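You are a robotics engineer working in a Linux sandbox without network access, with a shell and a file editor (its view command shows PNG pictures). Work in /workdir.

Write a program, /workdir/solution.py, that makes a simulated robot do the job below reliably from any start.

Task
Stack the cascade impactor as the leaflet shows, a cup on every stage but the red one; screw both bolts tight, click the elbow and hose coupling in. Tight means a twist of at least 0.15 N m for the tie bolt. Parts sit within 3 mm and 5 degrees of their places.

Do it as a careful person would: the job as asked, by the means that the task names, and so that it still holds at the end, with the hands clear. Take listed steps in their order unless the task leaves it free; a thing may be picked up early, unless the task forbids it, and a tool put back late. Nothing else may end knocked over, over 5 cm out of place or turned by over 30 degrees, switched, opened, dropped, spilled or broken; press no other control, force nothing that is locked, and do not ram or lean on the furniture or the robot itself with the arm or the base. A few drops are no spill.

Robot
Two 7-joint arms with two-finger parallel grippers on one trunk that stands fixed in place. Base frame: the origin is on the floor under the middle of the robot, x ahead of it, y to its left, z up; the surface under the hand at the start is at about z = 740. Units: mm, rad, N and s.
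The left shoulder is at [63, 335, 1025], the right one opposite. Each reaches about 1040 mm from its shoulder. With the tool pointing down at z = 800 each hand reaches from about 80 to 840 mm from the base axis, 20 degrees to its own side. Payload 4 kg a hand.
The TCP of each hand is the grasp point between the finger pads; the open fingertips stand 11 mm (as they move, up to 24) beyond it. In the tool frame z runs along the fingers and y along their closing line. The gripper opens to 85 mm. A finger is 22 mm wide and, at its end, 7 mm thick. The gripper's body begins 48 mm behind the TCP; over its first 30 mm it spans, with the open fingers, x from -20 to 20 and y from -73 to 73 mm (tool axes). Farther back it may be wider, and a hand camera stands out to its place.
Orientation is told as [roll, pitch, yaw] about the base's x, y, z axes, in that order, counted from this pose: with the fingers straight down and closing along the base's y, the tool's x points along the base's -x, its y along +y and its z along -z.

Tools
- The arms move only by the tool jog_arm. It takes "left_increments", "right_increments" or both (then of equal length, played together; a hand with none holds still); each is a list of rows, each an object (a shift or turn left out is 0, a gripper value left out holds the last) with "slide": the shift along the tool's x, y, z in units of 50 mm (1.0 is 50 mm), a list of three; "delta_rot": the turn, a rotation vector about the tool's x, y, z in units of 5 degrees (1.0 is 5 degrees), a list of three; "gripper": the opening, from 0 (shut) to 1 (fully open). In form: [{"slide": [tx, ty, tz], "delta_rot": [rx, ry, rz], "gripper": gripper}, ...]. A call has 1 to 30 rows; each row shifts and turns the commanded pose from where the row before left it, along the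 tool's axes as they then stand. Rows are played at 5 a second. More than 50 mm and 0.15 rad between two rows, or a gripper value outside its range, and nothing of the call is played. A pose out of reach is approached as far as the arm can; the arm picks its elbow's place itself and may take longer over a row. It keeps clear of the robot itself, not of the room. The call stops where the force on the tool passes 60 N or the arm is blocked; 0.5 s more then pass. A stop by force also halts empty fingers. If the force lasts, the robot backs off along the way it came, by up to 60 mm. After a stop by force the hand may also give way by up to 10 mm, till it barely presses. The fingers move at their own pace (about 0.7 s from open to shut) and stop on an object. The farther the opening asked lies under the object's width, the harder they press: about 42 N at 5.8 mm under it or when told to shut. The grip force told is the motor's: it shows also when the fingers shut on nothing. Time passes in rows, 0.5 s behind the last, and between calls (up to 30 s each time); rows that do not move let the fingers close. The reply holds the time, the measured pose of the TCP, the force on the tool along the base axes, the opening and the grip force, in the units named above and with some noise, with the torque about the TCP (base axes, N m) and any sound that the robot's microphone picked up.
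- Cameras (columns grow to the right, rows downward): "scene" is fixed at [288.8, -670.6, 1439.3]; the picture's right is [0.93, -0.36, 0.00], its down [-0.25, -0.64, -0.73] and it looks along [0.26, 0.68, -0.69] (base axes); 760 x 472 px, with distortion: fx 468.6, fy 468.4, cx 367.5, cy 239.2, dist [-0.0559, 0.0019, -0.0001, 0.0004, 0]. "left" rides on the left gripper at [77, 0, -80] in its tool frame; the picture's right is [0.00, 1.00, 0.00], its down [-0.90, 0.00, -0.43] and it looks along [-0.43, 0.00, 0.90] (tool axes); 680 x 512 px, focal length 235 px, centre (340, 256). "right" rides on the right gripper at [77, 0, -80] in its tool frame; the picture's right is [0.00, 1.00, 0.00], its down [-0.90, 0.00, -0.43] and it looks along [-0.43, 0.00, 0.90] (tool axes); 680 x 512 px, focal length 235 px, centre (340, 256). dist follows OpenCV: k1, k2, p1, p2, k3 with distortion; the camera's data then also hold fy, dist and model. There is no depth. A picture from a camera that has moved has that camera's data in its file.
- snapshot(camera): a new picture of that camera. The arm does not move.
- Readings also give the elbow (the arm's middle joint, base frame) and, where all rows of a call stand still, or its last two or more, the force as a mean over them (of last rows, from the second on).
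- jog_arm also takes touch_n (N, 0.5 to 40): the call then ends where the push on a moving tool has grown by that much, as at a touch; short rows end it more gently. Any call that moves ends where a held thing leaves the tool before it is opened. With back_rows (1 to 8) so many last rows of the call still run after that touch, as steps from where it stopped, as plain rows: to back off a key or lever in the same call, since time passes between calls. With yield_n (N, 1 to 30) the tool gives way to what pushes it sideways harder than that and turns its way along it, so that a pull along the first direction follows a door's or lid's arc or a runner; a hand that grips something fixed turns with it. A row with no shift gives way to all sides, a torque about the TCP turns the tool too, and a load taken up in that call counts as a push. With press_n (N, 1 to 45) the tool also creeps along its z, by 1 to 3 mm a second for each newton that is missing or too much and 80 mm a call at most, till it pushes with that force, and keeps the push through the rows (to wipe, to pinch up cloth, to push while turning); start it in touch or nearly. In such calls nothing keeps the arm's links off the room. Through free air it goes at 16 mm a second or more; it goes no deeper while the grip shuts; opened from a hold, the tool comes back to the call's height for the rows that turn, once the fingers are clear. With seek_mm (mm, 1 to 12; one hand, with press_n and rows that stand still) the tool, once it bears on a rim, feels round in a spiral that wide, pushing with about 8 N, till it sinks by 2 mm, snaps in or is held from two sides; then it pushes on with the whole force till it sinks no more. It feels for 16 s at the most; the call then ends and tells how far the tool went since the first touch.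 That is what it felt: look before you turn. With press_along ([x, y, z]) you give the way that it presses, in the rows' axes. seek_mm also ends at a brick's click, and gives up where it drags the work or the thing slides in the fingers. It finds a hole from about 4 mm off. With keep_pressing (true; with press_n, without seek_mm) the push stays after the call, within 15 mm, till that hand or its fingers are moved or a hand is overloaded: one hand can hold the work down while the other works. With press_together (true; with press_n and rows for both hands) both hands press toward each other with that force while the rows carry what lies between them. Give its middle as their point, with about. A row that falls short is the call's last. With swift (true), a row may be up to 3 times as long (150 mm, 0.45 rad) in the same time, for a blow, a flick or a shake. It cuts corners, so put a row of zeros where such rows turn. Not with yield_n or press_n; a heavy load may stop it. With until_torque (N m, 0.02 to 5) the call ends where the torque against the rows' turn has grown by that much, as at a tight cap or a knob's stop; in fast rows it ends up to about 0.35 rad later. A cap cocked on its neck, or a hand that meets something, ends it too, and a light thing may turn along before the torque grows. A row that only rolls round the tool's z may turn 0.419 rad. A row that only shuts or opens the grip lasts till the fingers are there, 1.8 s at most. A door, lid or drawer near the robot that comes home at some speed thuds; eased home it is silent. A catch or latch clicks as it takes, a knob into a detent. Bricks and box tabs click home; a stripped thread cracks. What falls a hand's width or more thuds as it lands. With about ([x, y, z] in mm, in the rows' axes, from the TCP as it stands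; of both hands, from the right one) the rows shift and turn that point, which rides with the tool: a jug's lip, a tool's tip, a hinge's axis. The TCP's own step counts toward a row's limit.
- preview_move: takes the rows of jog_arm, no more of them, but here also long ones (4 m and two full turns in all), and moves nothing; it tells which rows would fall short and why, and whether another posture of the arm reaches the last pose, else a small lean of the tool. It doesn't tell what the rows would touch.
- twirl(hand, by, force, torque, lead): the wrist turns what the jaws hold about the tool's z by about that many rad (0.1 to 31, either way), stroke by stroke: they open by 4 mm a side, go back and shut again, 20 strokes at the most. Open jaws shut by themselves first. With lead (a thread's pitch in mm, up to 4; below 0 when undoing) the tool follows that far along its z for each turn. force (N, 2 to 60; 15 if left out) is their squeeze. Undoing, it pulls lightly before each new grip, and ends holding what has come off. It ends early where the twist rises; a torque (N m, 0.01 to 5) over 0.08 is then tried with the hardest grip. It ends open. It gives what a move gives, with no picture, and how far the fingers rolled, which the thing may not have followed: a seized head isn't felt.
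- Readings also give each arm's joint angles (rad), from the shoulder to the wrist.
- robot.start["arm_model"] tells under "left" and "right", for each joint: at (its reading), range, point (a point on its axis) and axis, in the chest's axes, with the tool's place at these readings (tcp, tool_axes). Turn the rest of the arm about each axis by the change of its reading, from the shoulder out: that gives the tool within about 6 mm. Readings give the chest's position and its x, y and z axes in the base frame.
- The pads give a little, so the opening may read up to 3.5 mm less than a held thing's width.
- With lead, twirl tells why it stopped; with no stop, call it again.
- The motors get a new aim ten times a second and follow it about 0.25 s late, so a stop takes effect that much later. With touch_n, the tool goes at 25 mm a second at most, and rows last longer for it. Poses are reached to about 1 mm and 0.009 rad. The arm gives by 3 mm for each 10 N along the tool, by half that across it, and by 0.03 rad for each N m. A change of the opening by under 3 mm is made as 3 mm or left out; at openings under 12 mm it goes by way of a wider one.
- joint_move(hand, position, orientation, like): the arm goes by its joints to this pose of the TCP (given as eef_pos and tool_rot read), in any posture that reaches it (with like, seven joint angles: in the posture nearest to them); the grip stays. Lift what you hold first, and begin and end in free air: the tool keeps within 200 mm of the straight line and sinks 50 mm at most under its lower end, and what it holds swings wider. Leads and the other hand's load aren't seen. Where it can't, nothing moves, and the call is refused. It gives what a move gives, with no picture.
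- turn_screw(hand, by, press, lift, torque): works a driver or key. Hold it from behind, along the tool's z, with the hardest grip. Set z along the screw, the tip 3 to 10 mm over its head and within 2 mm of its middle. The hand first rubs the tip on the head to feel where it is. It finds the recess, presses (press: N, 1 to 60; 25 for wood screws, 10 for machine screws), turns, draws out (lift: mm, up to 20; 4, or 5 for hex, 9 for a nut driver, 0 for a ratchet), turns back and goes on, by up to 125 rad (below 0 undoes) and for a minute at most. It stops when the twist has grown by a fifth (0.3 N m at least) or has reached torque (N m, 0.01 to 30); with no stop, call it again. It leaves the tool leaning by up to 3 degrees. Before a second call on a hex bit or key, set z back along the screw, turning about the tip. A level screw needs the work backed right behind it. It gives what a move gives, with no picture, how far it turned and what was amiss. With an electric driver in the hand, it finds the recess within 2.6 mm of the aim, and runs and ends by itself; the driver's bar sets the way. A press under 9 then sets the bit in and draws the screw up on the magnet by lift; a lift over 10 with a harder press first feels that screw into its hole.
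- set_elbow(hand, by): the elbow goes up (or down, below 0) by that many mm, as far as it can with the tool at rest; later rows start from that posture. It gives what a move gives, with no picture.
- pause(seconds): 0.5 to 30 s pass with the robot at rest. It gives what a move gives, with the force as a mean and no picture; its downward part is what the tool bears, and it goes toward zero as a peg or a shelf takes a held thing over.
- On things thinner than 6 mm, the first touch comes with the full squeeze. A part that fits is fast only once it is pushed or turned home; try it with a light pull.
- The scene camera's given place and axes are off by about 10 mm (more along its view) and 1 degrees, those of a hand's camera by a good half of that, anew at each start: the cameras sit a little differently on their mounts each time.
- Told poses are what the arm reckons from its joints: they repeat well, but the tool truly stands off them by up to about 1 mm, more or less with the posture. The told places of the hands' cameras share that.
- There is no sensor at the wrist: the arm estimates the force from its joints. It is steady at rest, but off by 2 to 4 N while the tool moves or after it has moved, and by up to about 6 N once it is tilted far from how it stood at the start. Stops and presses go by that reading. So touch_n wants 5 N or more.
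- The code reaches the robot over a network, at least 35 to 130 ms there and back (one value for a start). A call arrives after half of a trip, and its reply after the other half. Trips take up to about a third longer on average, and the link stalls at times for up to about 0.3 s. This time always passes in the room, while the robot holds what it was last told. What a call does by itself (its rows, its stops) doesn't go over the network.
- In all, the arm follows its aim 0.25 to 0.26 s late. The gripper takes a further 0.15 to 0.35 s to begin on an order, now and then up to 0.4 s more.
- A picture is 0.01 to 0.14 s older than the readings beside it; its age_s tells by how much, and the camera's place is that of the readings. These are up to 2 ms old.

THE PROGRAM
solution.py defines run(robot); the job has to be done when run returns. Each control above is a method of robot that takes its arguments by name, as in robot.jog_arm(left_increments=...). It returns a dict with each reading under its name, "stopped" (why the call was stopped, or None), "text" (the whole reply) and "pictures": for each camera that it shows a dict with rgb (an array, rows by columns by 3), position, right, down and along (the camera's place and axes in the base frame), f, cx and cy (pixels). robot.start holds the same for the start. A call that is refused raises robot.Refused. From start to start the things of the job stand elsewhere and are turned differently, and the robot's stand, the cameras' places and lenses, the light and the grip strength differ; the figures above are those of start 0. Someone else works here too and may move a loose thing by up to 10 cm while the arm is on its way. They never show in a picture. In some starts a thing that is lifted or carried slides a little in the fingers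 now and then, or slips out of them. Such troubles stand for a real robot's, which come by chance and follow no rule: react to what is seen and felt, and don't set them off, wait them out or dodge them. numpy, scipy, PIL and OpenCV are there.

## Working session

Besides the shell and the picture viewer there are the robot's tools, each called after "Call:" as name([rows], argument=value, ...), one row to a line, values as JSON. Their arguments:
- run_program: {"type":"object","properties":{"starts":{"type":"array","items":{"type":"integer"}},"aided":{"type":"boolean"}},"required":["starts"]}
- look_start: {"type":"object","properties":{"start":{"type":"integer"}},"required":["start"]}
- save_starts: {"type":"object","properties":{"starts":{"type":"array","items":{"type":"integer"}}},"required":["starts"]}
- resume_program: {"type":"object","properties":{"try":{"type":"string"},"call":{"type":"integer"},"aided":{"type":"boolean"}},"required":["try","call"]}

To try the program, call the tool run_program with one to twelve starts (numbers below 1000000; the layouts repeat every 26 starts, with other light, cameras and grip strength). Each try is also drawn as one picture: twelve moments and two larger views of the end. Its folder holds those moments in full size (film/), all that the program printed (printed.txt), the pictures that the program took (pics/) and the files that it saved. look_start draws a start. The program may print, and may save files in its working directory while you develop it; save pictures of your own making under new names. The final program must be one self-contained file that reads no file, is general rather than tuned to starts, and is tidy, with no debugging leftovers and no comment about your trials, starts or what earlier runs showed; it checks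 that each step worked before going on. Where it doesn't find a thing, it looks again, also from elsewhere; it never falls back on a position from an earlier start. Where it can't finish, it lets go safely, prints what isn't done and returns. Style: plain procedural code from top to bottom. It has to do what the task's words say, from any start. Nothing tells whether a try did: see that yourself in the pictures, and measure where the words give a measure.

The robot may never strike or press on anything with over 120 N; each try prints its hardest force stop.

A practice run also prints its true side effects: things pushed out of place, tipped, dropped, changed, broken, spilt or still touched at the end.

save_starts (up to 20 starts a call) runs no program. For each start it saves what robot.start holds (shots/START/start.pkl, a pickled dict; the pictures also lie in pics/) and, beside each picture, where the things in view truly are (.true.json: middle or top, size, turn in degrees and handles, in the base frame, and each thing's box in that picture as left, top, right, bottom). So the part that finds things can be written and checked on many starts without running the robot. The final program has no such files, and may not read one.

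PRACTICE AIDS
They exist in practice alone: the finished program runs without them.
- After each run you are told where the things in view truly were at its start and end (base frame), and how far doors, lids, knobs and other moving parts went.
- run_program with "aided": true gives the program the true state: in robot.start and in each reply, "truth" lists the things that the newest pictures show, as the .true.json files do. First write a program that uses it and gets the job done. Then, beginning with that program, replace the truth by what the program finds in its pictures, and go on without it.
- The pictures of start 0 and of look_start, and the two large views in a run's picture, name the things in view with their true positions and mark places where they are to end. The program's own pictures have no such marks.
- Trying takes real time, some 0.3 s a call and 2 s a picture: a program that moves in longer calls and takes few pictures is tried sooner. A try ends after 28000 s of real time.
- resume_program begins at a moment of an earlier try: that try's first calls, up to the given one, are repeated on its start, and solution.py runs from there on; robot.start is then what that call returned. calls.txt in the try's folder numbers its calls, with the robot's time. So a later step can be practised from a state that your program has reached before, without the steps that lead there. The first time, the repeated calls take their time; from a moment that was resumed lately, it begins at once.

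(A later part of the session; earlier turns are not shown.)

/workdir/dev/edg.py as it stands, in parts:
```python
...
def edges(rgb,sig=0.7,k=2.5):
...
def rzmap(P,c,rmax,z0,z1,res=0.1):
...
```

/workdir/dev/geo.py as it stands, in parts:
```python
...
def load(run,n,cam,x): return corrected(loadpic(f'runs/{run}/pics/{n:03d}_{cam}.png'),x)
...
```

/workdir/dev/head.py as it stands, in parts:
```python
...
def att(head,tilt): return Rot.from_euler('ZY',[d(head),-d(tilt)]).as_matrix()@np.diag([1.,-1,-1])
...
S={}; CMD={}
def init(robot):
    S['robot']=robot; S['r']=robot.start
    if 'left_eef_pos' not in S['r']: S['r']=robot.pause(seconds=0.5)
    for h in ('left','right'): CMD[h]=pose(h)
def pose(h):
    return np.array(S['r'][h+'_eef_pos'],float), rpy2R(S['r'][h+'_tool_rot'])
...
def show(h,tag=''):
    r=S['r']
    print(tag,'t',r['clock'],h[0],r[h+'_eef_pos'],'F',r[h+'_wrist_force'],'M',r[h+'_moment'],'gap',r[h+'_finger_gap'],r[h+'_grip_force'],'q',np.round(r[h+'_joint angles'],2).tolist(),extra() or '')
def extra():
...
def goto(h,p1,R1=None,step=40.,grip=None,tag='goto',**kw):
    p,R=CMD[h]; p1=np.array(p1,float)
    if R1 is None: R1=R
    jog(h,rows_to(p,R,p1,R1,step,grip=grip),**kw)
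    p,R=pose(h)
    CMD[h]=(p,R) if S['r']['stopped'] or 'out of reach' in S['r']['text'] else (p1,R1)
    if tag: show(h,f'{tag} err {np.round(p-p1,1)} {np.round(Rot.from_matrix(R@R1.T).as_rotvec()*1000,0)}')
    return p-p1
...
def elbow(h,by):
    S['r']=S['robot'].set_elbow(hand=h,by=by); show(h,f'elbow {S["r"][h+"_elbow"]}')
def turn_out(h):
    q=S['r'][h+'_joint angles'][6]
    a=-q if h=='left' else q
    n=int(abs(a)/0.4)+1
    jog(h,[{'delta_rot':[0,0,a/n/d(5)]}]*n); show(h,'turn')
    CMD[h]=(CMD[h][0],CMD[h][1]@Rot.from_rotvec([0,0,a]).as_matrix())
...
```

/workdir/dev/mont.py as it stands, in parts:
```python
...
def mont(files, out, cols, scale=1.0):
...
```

View /workdir/view/a.png

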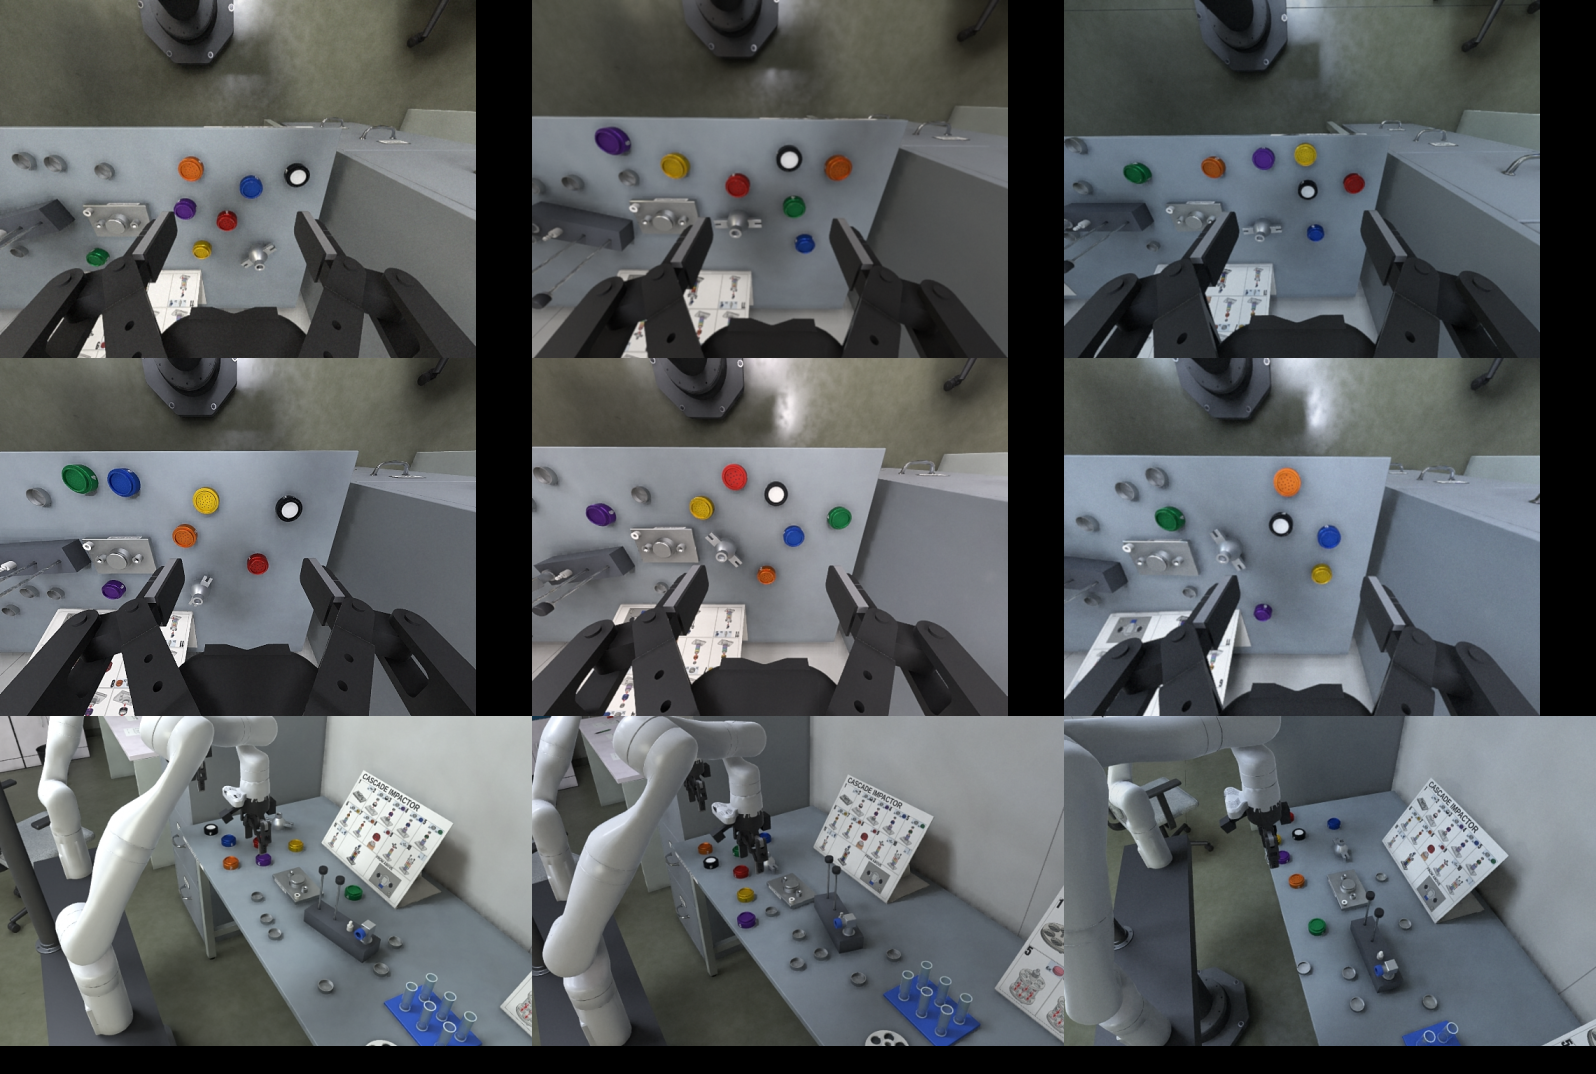

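```bash
cd /workdir; cat > dev/survey.py <<'E'
import json
def run(robot):
    init(robot); T=[]
    for h,s in (('left',1),('right',-1)):
        goto(h,(400,s*290,1040),tag=''); turn_out(h); goto(h,(400,s*290,1040),att(0,0),tag=''); elbow(h,200); CMD[h]=pose(h)
    for h,s in (('left',1),('right',-1)):
        for k,(x,y) in enumerate(((440,300),(620,300),(620,90),(440,90))):
            goto(h,(x,s*y,985),att(0,15),grip=85 if k%2==0 else 36,tag='')
            r=robot.snapshot(camera=h); T+=r.get('truth',[])
            p=r['pictures'][h]
            json.dump({k:v for k,v in S['r'].items() if k.startswith(h)},open(f'read_{h}_{k}.json','w'))
        goto(h,(400,s*290,1040),att(0,0),grip=85,tag='')
    json.dump(T,open('truth.json','w'))
E
sed -e 's/^    print(tag/    if 0: print(tag/' dev/head.py > solution.py; cat dev/survey.py >> solution.py
```

```text
(no output)
```

Call:
run_program(starts=[0,1,2,3,4,5,6,7,8,9,10,11], aided=true)

```text
start 0: the program ran to its end; ended at 35 s after 26 calls; force stops 0; side effects: none; picture: runs/016_start0/film.png
truly, at the start (base frame, mm): black filter stage middle [802.0, 222.0, 753.0], turned -153.0 degrees; collection cup middle [471.0, -368.0, 746.0], turned -164.0 degrees; purple jet stage middle [684.0, 184.0, 753.0], turned -98.0 degrees; collection cup middle [802.0, -50.0, 746.0], turned 172.0 degrees; blue jet stage middle [632.0, 387.0, 753.0], turned 108.0 degrees; collection cup middle [555.0, -257.0, 746.0], turned 165.0 degrees; green jet stage middle [539.0, 198.0, 753.0], turned 76.0 degrees; collection cup middle [612.0, -385.0, 746.0], turned 117.0 degrees; yellow jet stage middle [525.0, 305.0, 753.0], turned 61.0 degrees; collection cup middle [521.0, -127.0, 746.0], turned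 -109.0 degrees; orange jet stage middle [546.0, 450.0, 753.0], turned -78.0 degrees; collection cup middle [464.0, -51.0, 746.0], turned -79.0 degrees; red jet stage middle [498.0, 75.0, 753.0], turned -58.0 degrees; inlet cone middle [777.0, 61.0, 769.0], turned 101.0 degrees; tie bolt middle [720.0, -111.0, 838.0], turned -105.0 degrees; tie bolt middle [704.0, -168.0, 838.0], turned -105.0 degrees
truly, at the end (base frame, mm): black filter stage middle [802.0, 222.0, 753.0], turned -153.0 degrees; collection cup middle [471.0, -368.0, 746.0], turned -164.0 degrees; purple jet stage middle [684.0, 184.0, 753.0], turned -98.0 degrees; collection cup middle [802.0, -50.0, 746.0], turned 172.0 degrees; blue jet stage middle [632.0, 387.0, 753.0], turned 108.0 degrees; collection cup middle [555.0, -257.0, 746.0], turned 165.0 degrees; green jet stage middle [539.0, 198.0, 753.0], turned 76.0 degrees; collection cup middle [612.0, -385.0, 746.0], turned 117.0 degrees; yellow jet stage middle [525.0, 305.0, 753.0], turned 61.0 degrees; collection cup middle [521.0, -127.0, 746.0], turned -109.0 degrees; orange jet stage middle [546.0, 450.0, 753.0], turned -78.0 degrees; collection cup middle [464.0, -51.0, 746.0], turned -79.0 degrees; red jet stage middle [498.0, 75.0, 753.0], turned -58.0 degrees; inlet cone middle [777.0, 61.0, 769.0], turned 101.0 degrees; tie bolt middle [720.0, -111.0, 838.0], turned -105.0 degrees; tie bolt middle [704.0, -168.0, 838.0], turned -105.0 degrees

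start 1: the program ran to its end; ended at 30 s after 26 calls; force stops 0; side effects: none; picture: runs/016_start1/film.png
truly, at the start (base frame, mm): black filter stage middle [606.0, 68.0, 753.0], turned -27.0 degrees; collection cup middle [480.0, -408.0, 746.0], turned -15.0 degrees; purple jet stage middle [621.0, 312.0, 753.0], turned -161.0 degrees; collection cup middle [460.0, -237.0, 746.0], turned -168.0 degrees; blue jet stage middle [709.0, 287.0, 753.0], turned 4.0 degrees; collection cup middle [581.0, -388.0, 746.0], turned -22.0 degrees; green jet stage middle [489.0, 150.0, 753.0], turned -114.0 degrees; collection cup middle [472.0, 5.0, 746.0], turned -72.0 degrees; yellow jet stage middle [742.0, 154.0, 753.0], turned 172.0 degrees; collection cup middle [566.0, -277.0, 746.0], turned -41.0 degrees; orange jet stage middle [524.0, -143.0, 753.0], turned 88.0 degrees; collection cup middle [863.0, -337.0, 746.0], turned 12.0 degrees; red jet stage middle [608.0, 177.0, 753.0], turned -63.0 degrees; inlet cone middle [765.0, -107.0, 769.0], turned 76.0 degrees; tie bolt middle [668.0, -217.0, 838.0], turned -85.0 degrees; tie bolt middle [674.0, -277.0, 838.0], turned -85.0 degrees
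truly, at the end (base frame, mm): black filter stage middle [606.0, 68.0, 753.0], turned -27.0 degrees; collection cup middle [480.0, -408.0, 746.0], turned -15.0 degrees; purple jet stage middle [621.0, 312.0, 753.0], turned -161.0 degrees; collection cup middle [460.0, -237.0, 746.0], turned -168.0 degrees; blue jet stage middle [709.0, 287.0, 753.0], turned 4.0 degrees; collection cup middle [581.0, -388.0, 746.0], turned -22.0 degrees; green jet stage middle [489.0, 150.0, 753.0], turned -114.0 degrees; collection cup middle [472.0, 5.0, 746.0], turned -72.0 degrees; yellow jet stage middle [742.0, 154.0, 753.0], turned 172.0 degrees; collection cup middle [566.0, -277.0, 746.0], turned -41.0 degrees; orange jet stage middle [524.0, -143.0, 753.0], turned 88.0 degrees; collection cup middle [863.0, -337.0, 746.0], turned 12.0 degrees; red jet stage middle [608.0, 177.0, 753.0], turned -63.0 degrees; inlet cone middle [765.0, -107.0, 769.0], turned 76.0 degrees; tie bolt middle [668.0, -217.0, 838.0], turned -85.0 degrees; tie bolt middle [674.0, -277.0, 838.0], turned -85.0 degrees

start 2: the program ran to its end; ended at 34 s after 26 calls; force stops 0; side effects: none; picture: runs/016_start2/film.png
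truly, at the start (base frame, mm): black filter stage middle [545.0, 184.0, 753.0], turned -151.0 degrees; collection cup middle [605.0, -183.0, 746.0], turned -5.0 degrees; purple jet stage middle [780.0, -26.0, 753.0], turned -39.0 degrees; collection cup middle [465.0, 131.0, 746.0], turned -100.0 degrees; blue jet stage middle [645.0, 306.0, 753.0], turned -109.0 degrees; collection cup middle [470.0, -360.0, 746.0], turned -12.0 degrees; green jet stage middle [547.0, 95.0, 753.0], turned 80.0 degrees; collection cup middle [692.0, -393.0, 746.0], turned -98.0 degrees; yellow jet stage middle [650.0, 396.0, 753.0], turned -65.0 degrees; collection cup middle [503.0, -150.0, 746.0], turned -180.0 degrees; orange jet stage middle [532.0, 404.0, 753.0], turned -108.0 degrees; collection cup middle [562.0, -253.0, 746.0], turned 64.0 degrees; red jet stage middle [468.0, 42.0, 753.0], turned 96.0 degrees; inlet cone middle [775.0, 252.0, 769.0], turned 30.0 degrees; tie bolt middle [724.0, -148.0, 838.0], turned -94.0 degrees; tie bolt middle [719.0, -208.0, 838.0], turned -94.0 degrees
truly, at the end (base frame, mm): black filter stage middle [545.0, 184.0, 753.0], turned -151.0 degrees; collection cup middle [605.0, -183.0, 746.0], turned -5.0 degrees; purple jet stage middle [780.0, -26.0, 753.0], turned -39.0 degrees; collection cup middle [465.0, 131.0, 746.0], turned -100.0 degrees; blue jet stage middle [645.0, 306.0, 753.0], turned -109.0 degrees; collection cup middle [470.0, -360.0, 746.0], turned -12.0 degrees; green jet stage middle [547.0, 95.0, 753.0], turned 80.0 degrees; collection cup middle [692.0, -393.0, 746.0], turned -98.0 degrees; yellow jet stage middle [650.0, 396.0, 753.0], turned -65.0 degrees; collection cup middle [503.0, -150.0, 746.0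], turned -180.0 degrees; orange jet stage middle [532.0, 404.0, 753.0], turned -108.0 degrees; collection cup middle [562.0, -253.0, 746.0], turned 64.0 degrees; red jet stage middle [468.0, 42.0, 753.0], turned 96.0 degrees; inlet cone middle [775.0, 252.0, 769.0], turned 30.0 degrees; tie bolt middle [724.0, -148.0, 838.0], turned -94.0 degrees; tie bolt middle [719.0, -208.0, 838.0], turned -94.0 degrees

start 3: the program ran to its end; ended at 36 s after 26 calls; force stops 0; side effects: none; picture: runs/016_start3/film.png
truly, at the start (base frame, mm): black filter stage middle [559.0, 135.0, 753.0], turned 60.0 degrees; collection cup middle [548.0, -171.0, 746.0], turned 38.0 degrees; purple jet stage middle [464.0, 69.0, 753.0], turned -116.0 degrees; collection cup middle [479.0, -335.0, 746.0], turned -164.0 degrees; blue jet stage middle [429.0, 232.0, 753.0], turned -29.0 degrees; collection cup middle [460.0, -236.0, 746.0], turned 87.0 degrees; green jet stage middle [790.0, -8.0, 753.0], turned 36.0 degrees; collection cup middle [621.0, -142.0, 746.0], turned 165.0 degrees; yellow jet stage middle [508.0, -42.0, 753.0], turned -142.0 degrees; collection cup middle [771.0, -85.0, 746.0], turned 2.0 degrees; orange jet stage middle [805.0, 263.0, 753.0], turned 99.0 degrees; collection cup middle [552.0, -325.0, 746.0], turned -17.0 degrees; red jet stage middle [657.0, 215.0, 753.0], turned -156.0 degrees; inlet cone middle [794.0, 122.0, 769.0], turned -64.0 degrees; tie bolt middle [713.0, -199.0, 838.0], turned -87.0 degrees; tie bolt middle [716.0, -258.0, 838.0], turned -87.0 degrees
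truly, at the end (base frame, mm): black filter stage middle [559.0, 135.0, 753.0], turned 60.0 degrees; collection cup middle [548.0, -171.0, 746.0], turned 38.0 degrees; purple jet stage middle [464.0, 69.0, 753.0], turned -116.0 degrees; collection cup middle [479.0, -335.0, 746.0], turned -164.0 degrees; blue jet stage middle [429.0, 232.0, 753.0], turned -29.0 degrees; collection cup middle [460.0, -236.0, 746.0], turned 87.0 degrees; green jet stage middle [790.0, -8.0, 753.0], turned 36.0 degrees; collection cup middle [621.0, -142.0, 746.0], turned 165.0 degrees; yellow jet stage middle [508.0, -42.0, 753.0], turned -142.0 degrees; collection cup middle [771.0, -85.0, 746.0], turned 2.0 degrees; orange jet stage middle [805.0, 263.0, 753.0], turned 99.0 degrees; collection cup middle [552.0, -325.0, 746.0], turned -17.0 degrees; red jet stage middle [657.0, 215.0, 753.0], turned -156.0 degrees; inlet cone middle [794.0, 122.0, 769.0], turned -64.0 degrees; tie bolt middle [713.0, -199.0, 838.0], turned -87.0 degrees; tie bolt middle [716.0, -258.0, 838.0], turned -87.0 degrees

start 4: the program ran to its end; ended at 33 s after 26 calls; force stops 0; side effects: none; picture: runs/016_start4/film.png
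truly, at the start (base frame, mm): black filter stage middle [567.0, 383.0, 753.0], turned -142.0 degrees; collection cup middle [721.0, -479.0, 746.0], turned 73.0 degrees; purple jet stage middle [663.0, 108.0, 753.0], turned -178.0 degrees; collection cup middle [557.0, -68.0, 746.0], turned 36.0 degrees; blue jet stage middle [598.0, 277.0, 753.0], turned -117.0 degrees; collection cup middle [538.0, -174.0, 746.0], turned 127.0 degrees; green jet stage middle [840.0, -184.0, 753.0], turned -75.0 degrees; collection cup middle [819.0, -416.0, 746.0], turned -121.0 degrees; yellow jet stage middle [809.0, 138.0, 753.0], turned -21.0 degrees; collection cup middle [562.0, -464.0, 746.0], turned -148.0 degrees; orange jet stage middle [550.0, 137.0, 753.0], turned -141.0 degrees; collection cup middle [531.0, -241.0, 746.0], turned -99.0 degrees; red jet stage middle [701.0, 215.0, 753.0], turned -91.0 degrees; inlet cone middle [823.0, 305.0, 769.0], turned 132.0 degrees; tie bolt middle [677.0, -237.0, 838.0], turned -75.0 degrees; tie bolt middle [693.0, -295.0, 838.0], turned -75.0 degrees
truly, at the end (base frame, mm): black filter stage middle [567.0, 383.0, 753.0], turned -142.0 degrees; collection cup middle [721.0, -479.0, 746.0], turned 73.0 degrees; purple jet stage middle [663.0, 108.0, 753.0], turned -178.0 degrees; collection cup middle [557.0, -68.0, 746.0], turned 36.0 degrees; blue jet stage middle [598.0, 277.0, 753.0], turned -117.0 degrees; collection cup middle [538.0, -174.0, 746.0], turned 127.0 degrees; green jet stage middle [840.0, -184.0, 753.0], turned -75.0 degrees; collection cup middle [819.0, -416.0, 746.0], turned -121.0 degrees; yellow jet stage middle [809.0, 138.0, 753.0], turned -21.0 degrees; collection cup middle [562.0, -464.0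, 746.0], turned -148.0 degrees; orange jet stage middle [550.0, 137.0, 753.0], turned -141.0 degrees; collection cup middle [531.0, -241.0, 746.0], turned -99.0 degrees; red jet stage middle [701.0, 215.0, 753.0], turned -91.0 degrees; inlet cone middle [823.0, 305.0, 769.0], turned 132.0 degrees; tie bolt middle [677.0, -237.0, 838.0], turned -75.0 degrees; tie bolt middle [693.0, -295.0, 838.0], turned -75.0 degrees

start 5: the program ran to its end; ended at 33 s after 26 calls; force stops 0; side effects: none; picture: runs/016_start5/film.png
truly, at the start (base frame, mm): black filter stage middle [463.0, 143.0, 753.0], turned 140.0 degrees; collection cup middle [471.0, -332.0, 746.0], turned -98.0 degrees; purple jet stage middle [513.0, 4.0, 753.0], turned -96.0 degrees; collection cup middle [518.0, -132.0, 746.0], turned 29.0 degrees; blue jet stage middle [594.0, 295.0, 753.0], turned -24.0 degrees; collection cup middle [442.0, -67.0, 746.0], turned 111.0 degrees; green jet stage middle [519.0, -227.0, 753.0], turned 125.0 degrees; collection cup middle [634.0, -317.0, 746.0], turned -149.0 degrees; yellow jet stage middle [619.0, 99.0, 753.0], turned -72.0 degrees; collection cup middle [821.0, -160.0, 746.0], turned -75.0 degrees; orange jet stage middle [484.0, 348.0, 753.0], turned 132.0 degrees; collection cup middle [548.0, -371.0, 746.0], turned 126.0 degrees; red jet stage middle [633.0, 204.0, 753.0], turned -163.0 degrees; inlet cone middle [758.0, 189.0, 769.0], turned -44.0 degrees; tie bolt middle [718.0, -244.0, 838.0], turned -82.0 degrees; tie bolt middle [727.0, -304.0, 838.0], turned -82.0 degrees
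truly, at the end (base frame, mm): black filter stage middle [463.0, 143.0, 753.0], turned 140.0 degrees; collection cup middle [471.0, -332.0, 746.0], turned -98.0 degrees; purple jet stage middle [513.0, 4.0, 753.0], turned -96.0 degrees; collection cup middle [518.0, -132.0, 746.0], turned 29.0 degrees; blue jet stage middle [594.0, 295.0, 753.0], turned -24.0 degrees; collection cup middle [442.0, -67.0, 746.0], turned 111.0 degrees; green jet stage middle [519.0, -227.0, 753.0], turned 125.0 degrees; collection cup middle [634.0, -317.0, 746.0], turned -149.0 degrees; yellow jet stage middle [619.0, 99.0, 753.0], turned -72.0 degrees; collection cup middle [821.0, -160.0, 746.0], turned -75.0 degrees; orange jet stage middle [484.0, 348.0, 753.0], turned 132.0 degrees; collection cup middle [548.0, -371.0, 746.0], turned 126.0 degrees; red jet stage middle [633.0, 204.0, 753.0], turned -163.0 degrees; inlet cone middle [758.0, 189.0, 769.0], turned -44.0 degrees; tie bolt middle [718.0, -244.0, 838.0], turned -82.0 degrees; tie bolt middle [727.0, -304.0, 838.0], turned -82.0 degrees

start 6: the program ran to its end; ended at 31 s after 26 calls; force stops 0; side effects: none; picture: runs/016_start6/film.png
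truly, at the start (base frame, mm): black filter stage middle [607.0, 251.0, 753.0], turned 86.0 degrees; collection cup middle [819.0, -396.0, 746.0], turned 106.0 degrees; purple jet stage middle [457.0, -54.0, 753.0], turned 88.0 degrees; collection cup middle [535.0, -253.0, 746.0], turned 7.0 degrees; blue jet stage middle [564.0, 404.0, 753.0], turned 157.0 degrees; collection cup middle [584.0, -387.0, 746.0], turned 39.0 degrees; green jet stage middle [545.0, -178.0, 753.0], turned 154.0 degrees; collection cup middle [501.0, 51.0, 746.0], turned 41.0 degrees; yellow jet stage middle [780.0, -88.0, 753.0], turned 96.0 degrees; collection cup middle [446.0, -230.0, 746.0], turned -154.0 degrees; orange jet stage middle [474.0, 212.0, 753.0], turned 106.0 degrees; collection cup middle [529.0, -32.0, 746.0], turned 91.0 degrees; red jet stage middle [778.0, 268.0, 753.0], turned 137.0 degrees; inlet cone middle [726.0, 111.0, 769.0], turned 87.0 degrees; tie bolt middle [680.0, -235.0, 838.0], turned -87.0 degrees; tie bolt middle [682.0, -295.0, 838.0], turned -87.0 degrees
truly, at the end (base frame, mm): black filter stage middle [607.0, 251.0, 753.0], turned 86.0 degrees; collection cup middle [819.0, -396.0, 746.0], turned 106.0 degrees; purple jet stage middle [457.0, -54.0, 753.0], turned 88.0 degrees; collection cup middle [535.0, -253.0, 746.0], turned 7.0 degrees; blue jet stage middle [564.0, 404.0, 753.0], turned 157.0 degrees; collection cup middle [584.0, -387.0, 746.0], turned 39.0 degrees; green jet stage middle [545.0, -178.0, 753.0], turned 154.0 degrees; collection cup middle [501.0, 51.0, 746.0], turned 41.0 degrees; yellow jet stage middle [780.0, -88.0, 753.0], turned 96.0 degrees; collection cup middle [446.0, -230.0, 746.0], turned -154.0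 degrees; orange jet stage middle [474.0, 212.0, 753.0], turned 106.0 degrees; collection cup middle [529.0, -32.0, 746.0], turned 91.0 degrees; red jet stage middle [778.0, 268.0, 753.0], turned 137.0 degrees; inlet cone middle [726.0, 111.0, 769.0], turned 87.0 degrees; tie bolt middle [680.0, -235.0, 838.0], turned -87.0 degrees; tie bolt middle [682.0, -295.0, 838.0], turned -87.0 degrees

start 7: the program ran to its end; ended at 32 s after 26 calls; force stops 0; side effects: none; picture: runs/016_start7/film.png
truly, at the start (base frame, mm): black filter stage middle [483.0, 258.0, 753.0], turned -24.0 degrees; collection cup middle [598.0, -156.0, 746.0], turned 90.0 degrees; purple jet stage middle [674.0, 159.0, 753.0], turned -60.0 degrees; collection cup middle [624.0, -336.0, 746.0], turned 141.0 degrees; blue jet stage middle [626.0, 339.0, 753.0], turned -92.0 degrees; collection cup middle [660.0, -207.0, 746.0], turned 93.0 degrees; green jet stage middle [516.0, 51.0, 753.0], turned -10.0 degrees; collection cup middle [577.0, -471.0, 746.0], turned -169.0 degrees; yellow jet stage middle [520.0, 161.0, 753.0], turned 72.0 degrees; collection cup middle [751.0, -73.0, 746.0], turned -164.0 degrees; orange jet stage middle [504.0, 413.0, 753.0], turned 8.0 degrees; collection cup middle [489.0, -138.0, 746.0], turned -40.0 degrees; red jet stage middle [597.0, 251.0, 753.0], turned -172.0 degrees; inlet cone middle [768.0, 130.0, 769.0], turned -91.0 degrees; tie bolt middle [743.0, -176.0, 838.0], turned -94.0 degrees; tie bolt middle [739.0, -236.0, 838.0], turned -94.0 degrees
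truly, at the end (base frame, mm): black filter stage middle [483.0, 258.0, 753.0], turned -24.0 degrees; collection cup middle [598.0, -156.0, 746.0], turned 90.0 degrees; purple jet stage middle [674.0, 159.0, 753.0], turned -60.0 degrees; collection cup middle [624.0, -336.0, 746.0], turned 141.0 degrees; blue jet stage middle [626.0, 339.0, 753.0], turned -92.0 degrees; collection cup middle [660.0, -207.0, 746.0], turned 93.0 degrees; green jet stage middle [516.0, 51.0, 753.0], turned -10.0 degrees; collection cup middle [577.0, -471.0, 746.0], turned -169.0 degrees; yellow jet stage middle [520.0, 161.0, 753.0], turned 72.0 degrees; collection cup middle [751.0, -73.0, 746.0], turned -164.0 degrees; orange jet stage middle [504.0, 413.0, 753.0], turned 8.0 degrees; collection cup middle [489.0, -138.0, 746.0], turned -40.0 degrees; red jet stage middle [597.0, 251.0, 753.0], turned -172.0 degrees; inlet cone middle [768.0, 130.0, 769.0], turned -91.0 degrees; tie bolt middle [743.0, -176.0, 838.0], turned -94.0 degrees; tie bolt middle [739.0, -236.0, 838.0], turned -94.0 degrees

start 8: the program ran to its end; ended at 34 s after 26 calls; force stops 0; side effects: none; picture: runs/016_start8/film.png
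truly, at the start (base frame, mm): black filter stage middle [741.0, 194.0, 753.0], turned 116.0 degrees; collection cup middle [475.0, 1.0, 746.0], turned -33.0 degrees; purple jet stage middle [472.0, 420.0, 753.0], turned 47.0 degrees; collection cup middle [765.0, -78.0, 746.0], turned -44.0 degrees; blue jet stage middle [598.0, 269.0, 753.0], turned -95.0 degrees; collection cup middle [624.0, -111.0, 746.0], turned -150.0 degrees; green jet stage middle [585.0, 189.0, 753.0], turned -101.0 degrees; collection cup middle [503.0, -405.0, 746.0], turned -136.0 degrees; yellow jet stage middle [532.0, 100.0, 753.0], turned 162.0 degrees; collection cup middle [792.0, -206.0, 746.0], turned -21.0 degrees; orange jet stage middle [711.0, 452.0, 753.0], turned -177.0 degrees; collection cup middle [594.0, -324.0, 746.0], turned 71.0 degrees; red jet stage middle [608.0, 363.0, 753.0], turned -96.0 degrees; inlet cone middle [783.0, 21.0, 769.0], turned -22.0 degrees; tie bolt middle [685.0, -183.0, 838.0], turned -90.0 degrees; tie bolt middle [685.0, -243.0, 838.0], turned -90.0 degrees
truly, at the end (base frame, mm): black filter stage middle [741.0, 194.0, 753.0], turned 116.0 degrees; collection cup middle [475.0, 1.0, 746.0], turned -33.0 degrees; purple jet stage middle [472.0, 420.0, 753.0], turned 47.0 degrees; collection cup middle [765.0, -78.0, 746.0], turned -44.0 degrees; blue jet stage middle [598.0, 269.0, 753.0], turned -95.0 degrees; collection cup middle [624.0, -111.0, 746.0], turned -150.0 degrees; green jet stage middle [585.0, 189.0, 753.0], turned -101.0 degrees; collection cup middle [503.0, -405.0, 746.0], turned -136.0 degrees; yellow jet stage middle [532.0, 100.0, 753.0], turned 162.0 degrees; collection cup middle [792.0, -206.0, 746.0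], turned -21.0 degrees; orange jet stage middle [711.0, 452.0, 753.0], turned -177.0 degrees; collection cup middle [594.0, -324.0, 746.0], turned 71.0 degrees; red jet stage middle [608.0, 363.0, 753.0], turned -96.0 degrees; inlet cone middle [783.0, 21.0, 769.0], turned -22.0 degrees; tie bolt middle [685.0, -183.0, 838.0], turned -90.0 degrees; tie bolt middle [685.0, -243.0, 838.0], turned -90.0 degrees

start 9: the program ran to its end; ended at 35 s after 26 calls; force stops 0; side effects: none; picture: runs/016_start9/film.png
truly, at the start (base frame, mm): black filter stage middle [647.0, 290.0, 753.0], turned -77.0 degrees; collection cup middle [738.0, -308.0, 746.0], turned -52.0 degrees; purple jet stage middle [746.0, 367.0, 753.0], turned 18.0 degrees; collection cup middle [621.0, -393.0, 746.0], turned 95.0 degrees; blue jet stage middle [491.0, 478.0, 753.0], turned -18.0 degrees; collection cup middle [532.0, -105.0, 746.0], turned 89.0 degrees; green jet stage middle [784.0, 58.0, 753.0], turned -117.0 degrees; collection cup middle [463.0, -209.0, 746.0], turned -73.0 degrees; yellow jet stage middle [605.0, 171.0, 753.0], turned -128.0 degrees; collection cup middle [545.0, -30.0, 746.0], turned -149.0 degrees; orange jet stage middle [634.0, 472.0, 753.0], turned 170.0 degrees; collection cup middle [531.0, -274.0, 746.0], turned 38.0 degrees; red jet stage middle [766.0, 211.0, 753.0], turned -168.0 degrees; inlet cone middle [484.0, 104.0, 769.0], turned 20.0 degrees; tie bolt middle [635.0, -118.0, 838.0], turned -87.0 degrees; tie bolt middle [638.0, -178.0, 838.0], turned -87.0 degrees
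truly, at the end (base frame, mm): black filter stage middle [647.0, 290.0, 753.0], turned -77.0 degrees; collection cup middle [738.0, -308.0, 746.0], turned -52.0 degrees; purple jet stage middle [746.0, 367.0, 753.0], turned 18.0 degrees; collection cup middle [621.0, -393.0, 746.0], turned 95.0 degrees; blue jet stage middle [491.0, 478.0, 753.0], turned -18.0 degrees; collection cup middle [532.0, -105.0, 746.0], turned 89.0 degrees; green jet stage middle [784.0, 58.0, 753.0], turned -117.0 degrees; collection cup middle [463.0, -209.0, 746.0], turned -73.0 degrees; yellow jet stage middle [605.0, 171.0, 753.0], turned -128.0 degrees; collection cup middle [545.0, -30.0, 746.0], turned -149.0 degrees; orange jet stage middle [634.0, 472.0, 753.0], turned 170.0 degrees; collection cup middle [531.0, -274.0, 746.0], turned 38.0 degrees; red jet stage middle [766.0, 211.0, 753.0], turned -168.0 degrees; inlet cone middle [484.0, 104.0, 769.0], turned 20.0 degrees; tie bolt middle [635.0, -118.0, 838.0], turned -87.0 degrees; tie bolt middle [638.0, -178.0, 838.0], turned -87.0 degrees

start 10: the program ran to its end; ended at 31 s after 26 calls; force stops 0; side effects: none; picture: runs/016_start10/film.png
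truly, at the start (base frame, mm): black filter stage middle [496.0, 174.0, 753.0], turned -150.0 degrees; collection cup middle [535.0, 51.0, 746.0], turned 17.0 degrees; purple jet stage middle [650.0, 123.0, 753.0], turned 81.0 degrees; collection cup middle [524.0, -189.0, 746.0], turned -54.0 degrees; blue jet stage middle [613.0, 210.0, 753.0], turned 118.0 degrees; collection cup middle [581.0, -457.0, 746.0], turned -158.0 degrees; green jet stage middle [456.0, 56.0, 753.0], turned 52.0 degrees; collection cup middle [555.0, -99.0, 746.0], turned -65.0 degrees; yellow jet stage middle [784.0, 94.0, 753.0], turned -133.0 degrees; collection cup middle [466.0, -116.0, 746.0], turned -147.0 degrees; orange jet stage middle [604.0, 384.0, 753.0], turned 178.0 degrees; collection cup middle [499.0, -19.0, 746.0], turned -3.0 degrees; red jet stage middle [762.0, -109.0, 753.0], turned 30.0 degrees; inlet cone middle [725.0, 271.0, 769.0], turned 108.0 degrees; tie bolt middle [713.0, -213.0, 838.0], turned -123.0 degrees; tie bolt middle [680.0, -263.0, 838.0], turned -123.0 degrees
truly, at the end (base frame, mm): black filter stage middle [496.0, 174.0, 753.0], turned -150.0 degrees; collection cup middle [535.0, 51.0, 746.0], turned 17.0 degrees; purple jet stage middle [650.0, 123.0, 753.0], turned 81.0 degrees; collection cup middle [524.0, -189.0, 746.0], turned -54.0 degrees; blue jet stage middle [613.0, 210.0, 753.0], turned 118.0 degrees; collection cup middle [581.0, -457.0, 746.0], turned -158.0 degrees; green jet stage middle [456.0, 56.0, 753.0], turned 52.0 degrees; collection cup middle [555.0, -99.0, 746.0], turned -65.0 degrees; yellow jet stage middle [784.0, 94.0, 753.0], turned -133.0 degrees; collection cup middle [466.0, -116.0, 746.0], turned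 -147.0 degrees; orange jet stage middle [604.0, 384.0, 753.0], turned 178.0 degrees; collection cup middle [499.0, -19.0, 746.0], turned -3.0 degrees; red jet stage middle [762.0, -109.0, 753.0], turned 30.0 degrees; inlet cone middle [725.0, 271.0, 769.0], turned 108.0 degrees; tie bolt middle [713.0, -213.0, 838.0], turned -123.0 degrees; tie bolt middle [680.0, -263.0, 838.0], turned -123.0 degrees

start 11: the program ran to its end; ended at 35 s after 26 calls; force stops 0; side effects: none; picture: runs/016_start11/film.png
truly, at the start (base frame, mm): black filter stage middle [526.0, 340.0, 753.0], turned 175.0 degrees; collection cup middle [774.0, -386.0, 746.0], turned 171.0 degrees; purple jet stage middle [764.0, -132.0, 753.0], turned 81.0 degrees; collection cup middle [782.0, -311.0, 746.0], turned -17.0 degrees; blue jet stage middle [469.0, -11.0, 753.0], turned 113.0 degrees; collection cup middle [852.0, -487.0, 746.0], turned 120.0 degrees; green jet stage middle [461.0, -99.0, 753.0], turned -174.0 degrees; collection cup middle [645.0, -434.0, 746.0], turned -169.0 degrees; yellow jet stage middle [507.0, 158.0, 753.0], turned -164.0 degrees; collection cup middle [494.0, -357.0, 746.0], turned -52.0 degrees; orange jet stage middle [593.0, 99.0, 753.0], turned -158.0 degrees; collection cup middle [498.0, -209.0, 746.0], turned 13.0 degrees; red jet stage middle [677.0, 278.0, 753.0], turned -159.0 degrees; inlet cone middle [759.0, 120.0, 769.0], turned -28.0 degrees; tie bolt middle [641.0, -196.0, 838.0], turned -86.0 degrees; tie bolt middle [645.0, -256.0, 838.0], turned -86.0 degrees
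truly, at the end (base frame, mm): black filter stage middle [526.0, 340.0, 753.0], turned 175.0 degrees; collection cup middle [774.0, -386.0, 746.0], turned 171.0 degrees; purple jet stage middle [764.0, -132.0, 753.0], turned 81.0 degrees; collection cup middle [782.0, -311.0, 746.0], turned -17.0 degrees; blue jet stage middle [469.0, -11.0, 753.0], turned 113.0 degrees; collection cup middle [852.0, -487.0, 746.0], turned 120.0 degrees; green jet stage middle [461.0, -99.0, 753.0], turned -174.0 degrees; collection cup middle [645.0, -434.0, 746.0], turned -169.0 degrees; yellow jet stage middle [507.0, 158.0, 753.0], turned -164.0 degrees; collection cup middle [494.0, -357.0, 746.0], turned -52.0 degrees; orange jet stage middle [593.0, 99.0, 753.0], turned -158.0 degrees; collection cup middle [498.0, -209.0, 746.0], turned 13.0 degrees; red jet stage middle [677.0, 278.0, 753.0], turned -159.0 degrees; inlet cone middle [759.0, 120.0, 769.0], turned -28.0 degrees; tie bolt middle [641.0, -196.0, 838.0], turned -86.0 degrees; tie bolt middle [645.0, -256.0, 838.0], turned -86.0 degrees
```

```bash
cd /workdir
ls runs/016_start4 runs/016_start4/pics | tr '\n' ' '; python3 - <<'E'
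import sys; sys.path.insert(0,'dev')
from edg import *
for s in range(12):
    T={}
    for t in json.load(open(f'runs/016_start{s}/truth.json')): T.setdefault(t['name'],t)
    b=np.array(T['impactor base']['centre'][:2]) if 'impactor base' in T else np.zeros(2)
    print(s,b,[(n[:9],(np.array(t['centre'][:2])-b).tolist(),t['yaw']) for n,t in T.items() if not any(k in n for k in('stage','cup','cone','bolt'))])
    if s==0: print([(n,t['size'],t['foot_top_z']) for n,t in T.items() if not any(k in n for k in('stage','cup','cone','bolt'))])
mont(sorted(glob.glob('runs/016_start4/pics/0[0-9][1-9]_*t.png')+glob.glob('runs/016_start4/pics/0[1-9]0_*t.png')),'view/a.png',3,0.9)
E
```

```text
runs/016_start4: calls.txt film film.png pics printed.txt read_left_0.json read_left_1.json read_left_2.json read_left_3.json read_right_0.json read_right_1.json read_right_2.json read_right_3.json solution.py truth.json  runs/016_start4/pics: 000_left.json 000_left.png 000_right.json 000_right.png 000_scene.json 000_scene.png 012_left.json 012_left.png 015_left.json 015_left.png 017_left.json 017_left.png 019_left.json 019_left.png 023_right.json 023_right.png 025_right.json 025_right.png 028_right.json 028_right.png 030_right.json 030_right.png 0 [0. 0.] []
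[]
1 [0. 0.] []
2 [0. 0.] []
3 [0. 0.] []
4 [0. 0.] []
5 [0. 0.] []
6 [0. 0.] []
7 [0. 0.] []
8 [0. 0.] []
9 [0. 0.] []
10 [0. 0.] []
11 [0. 0.] []
```

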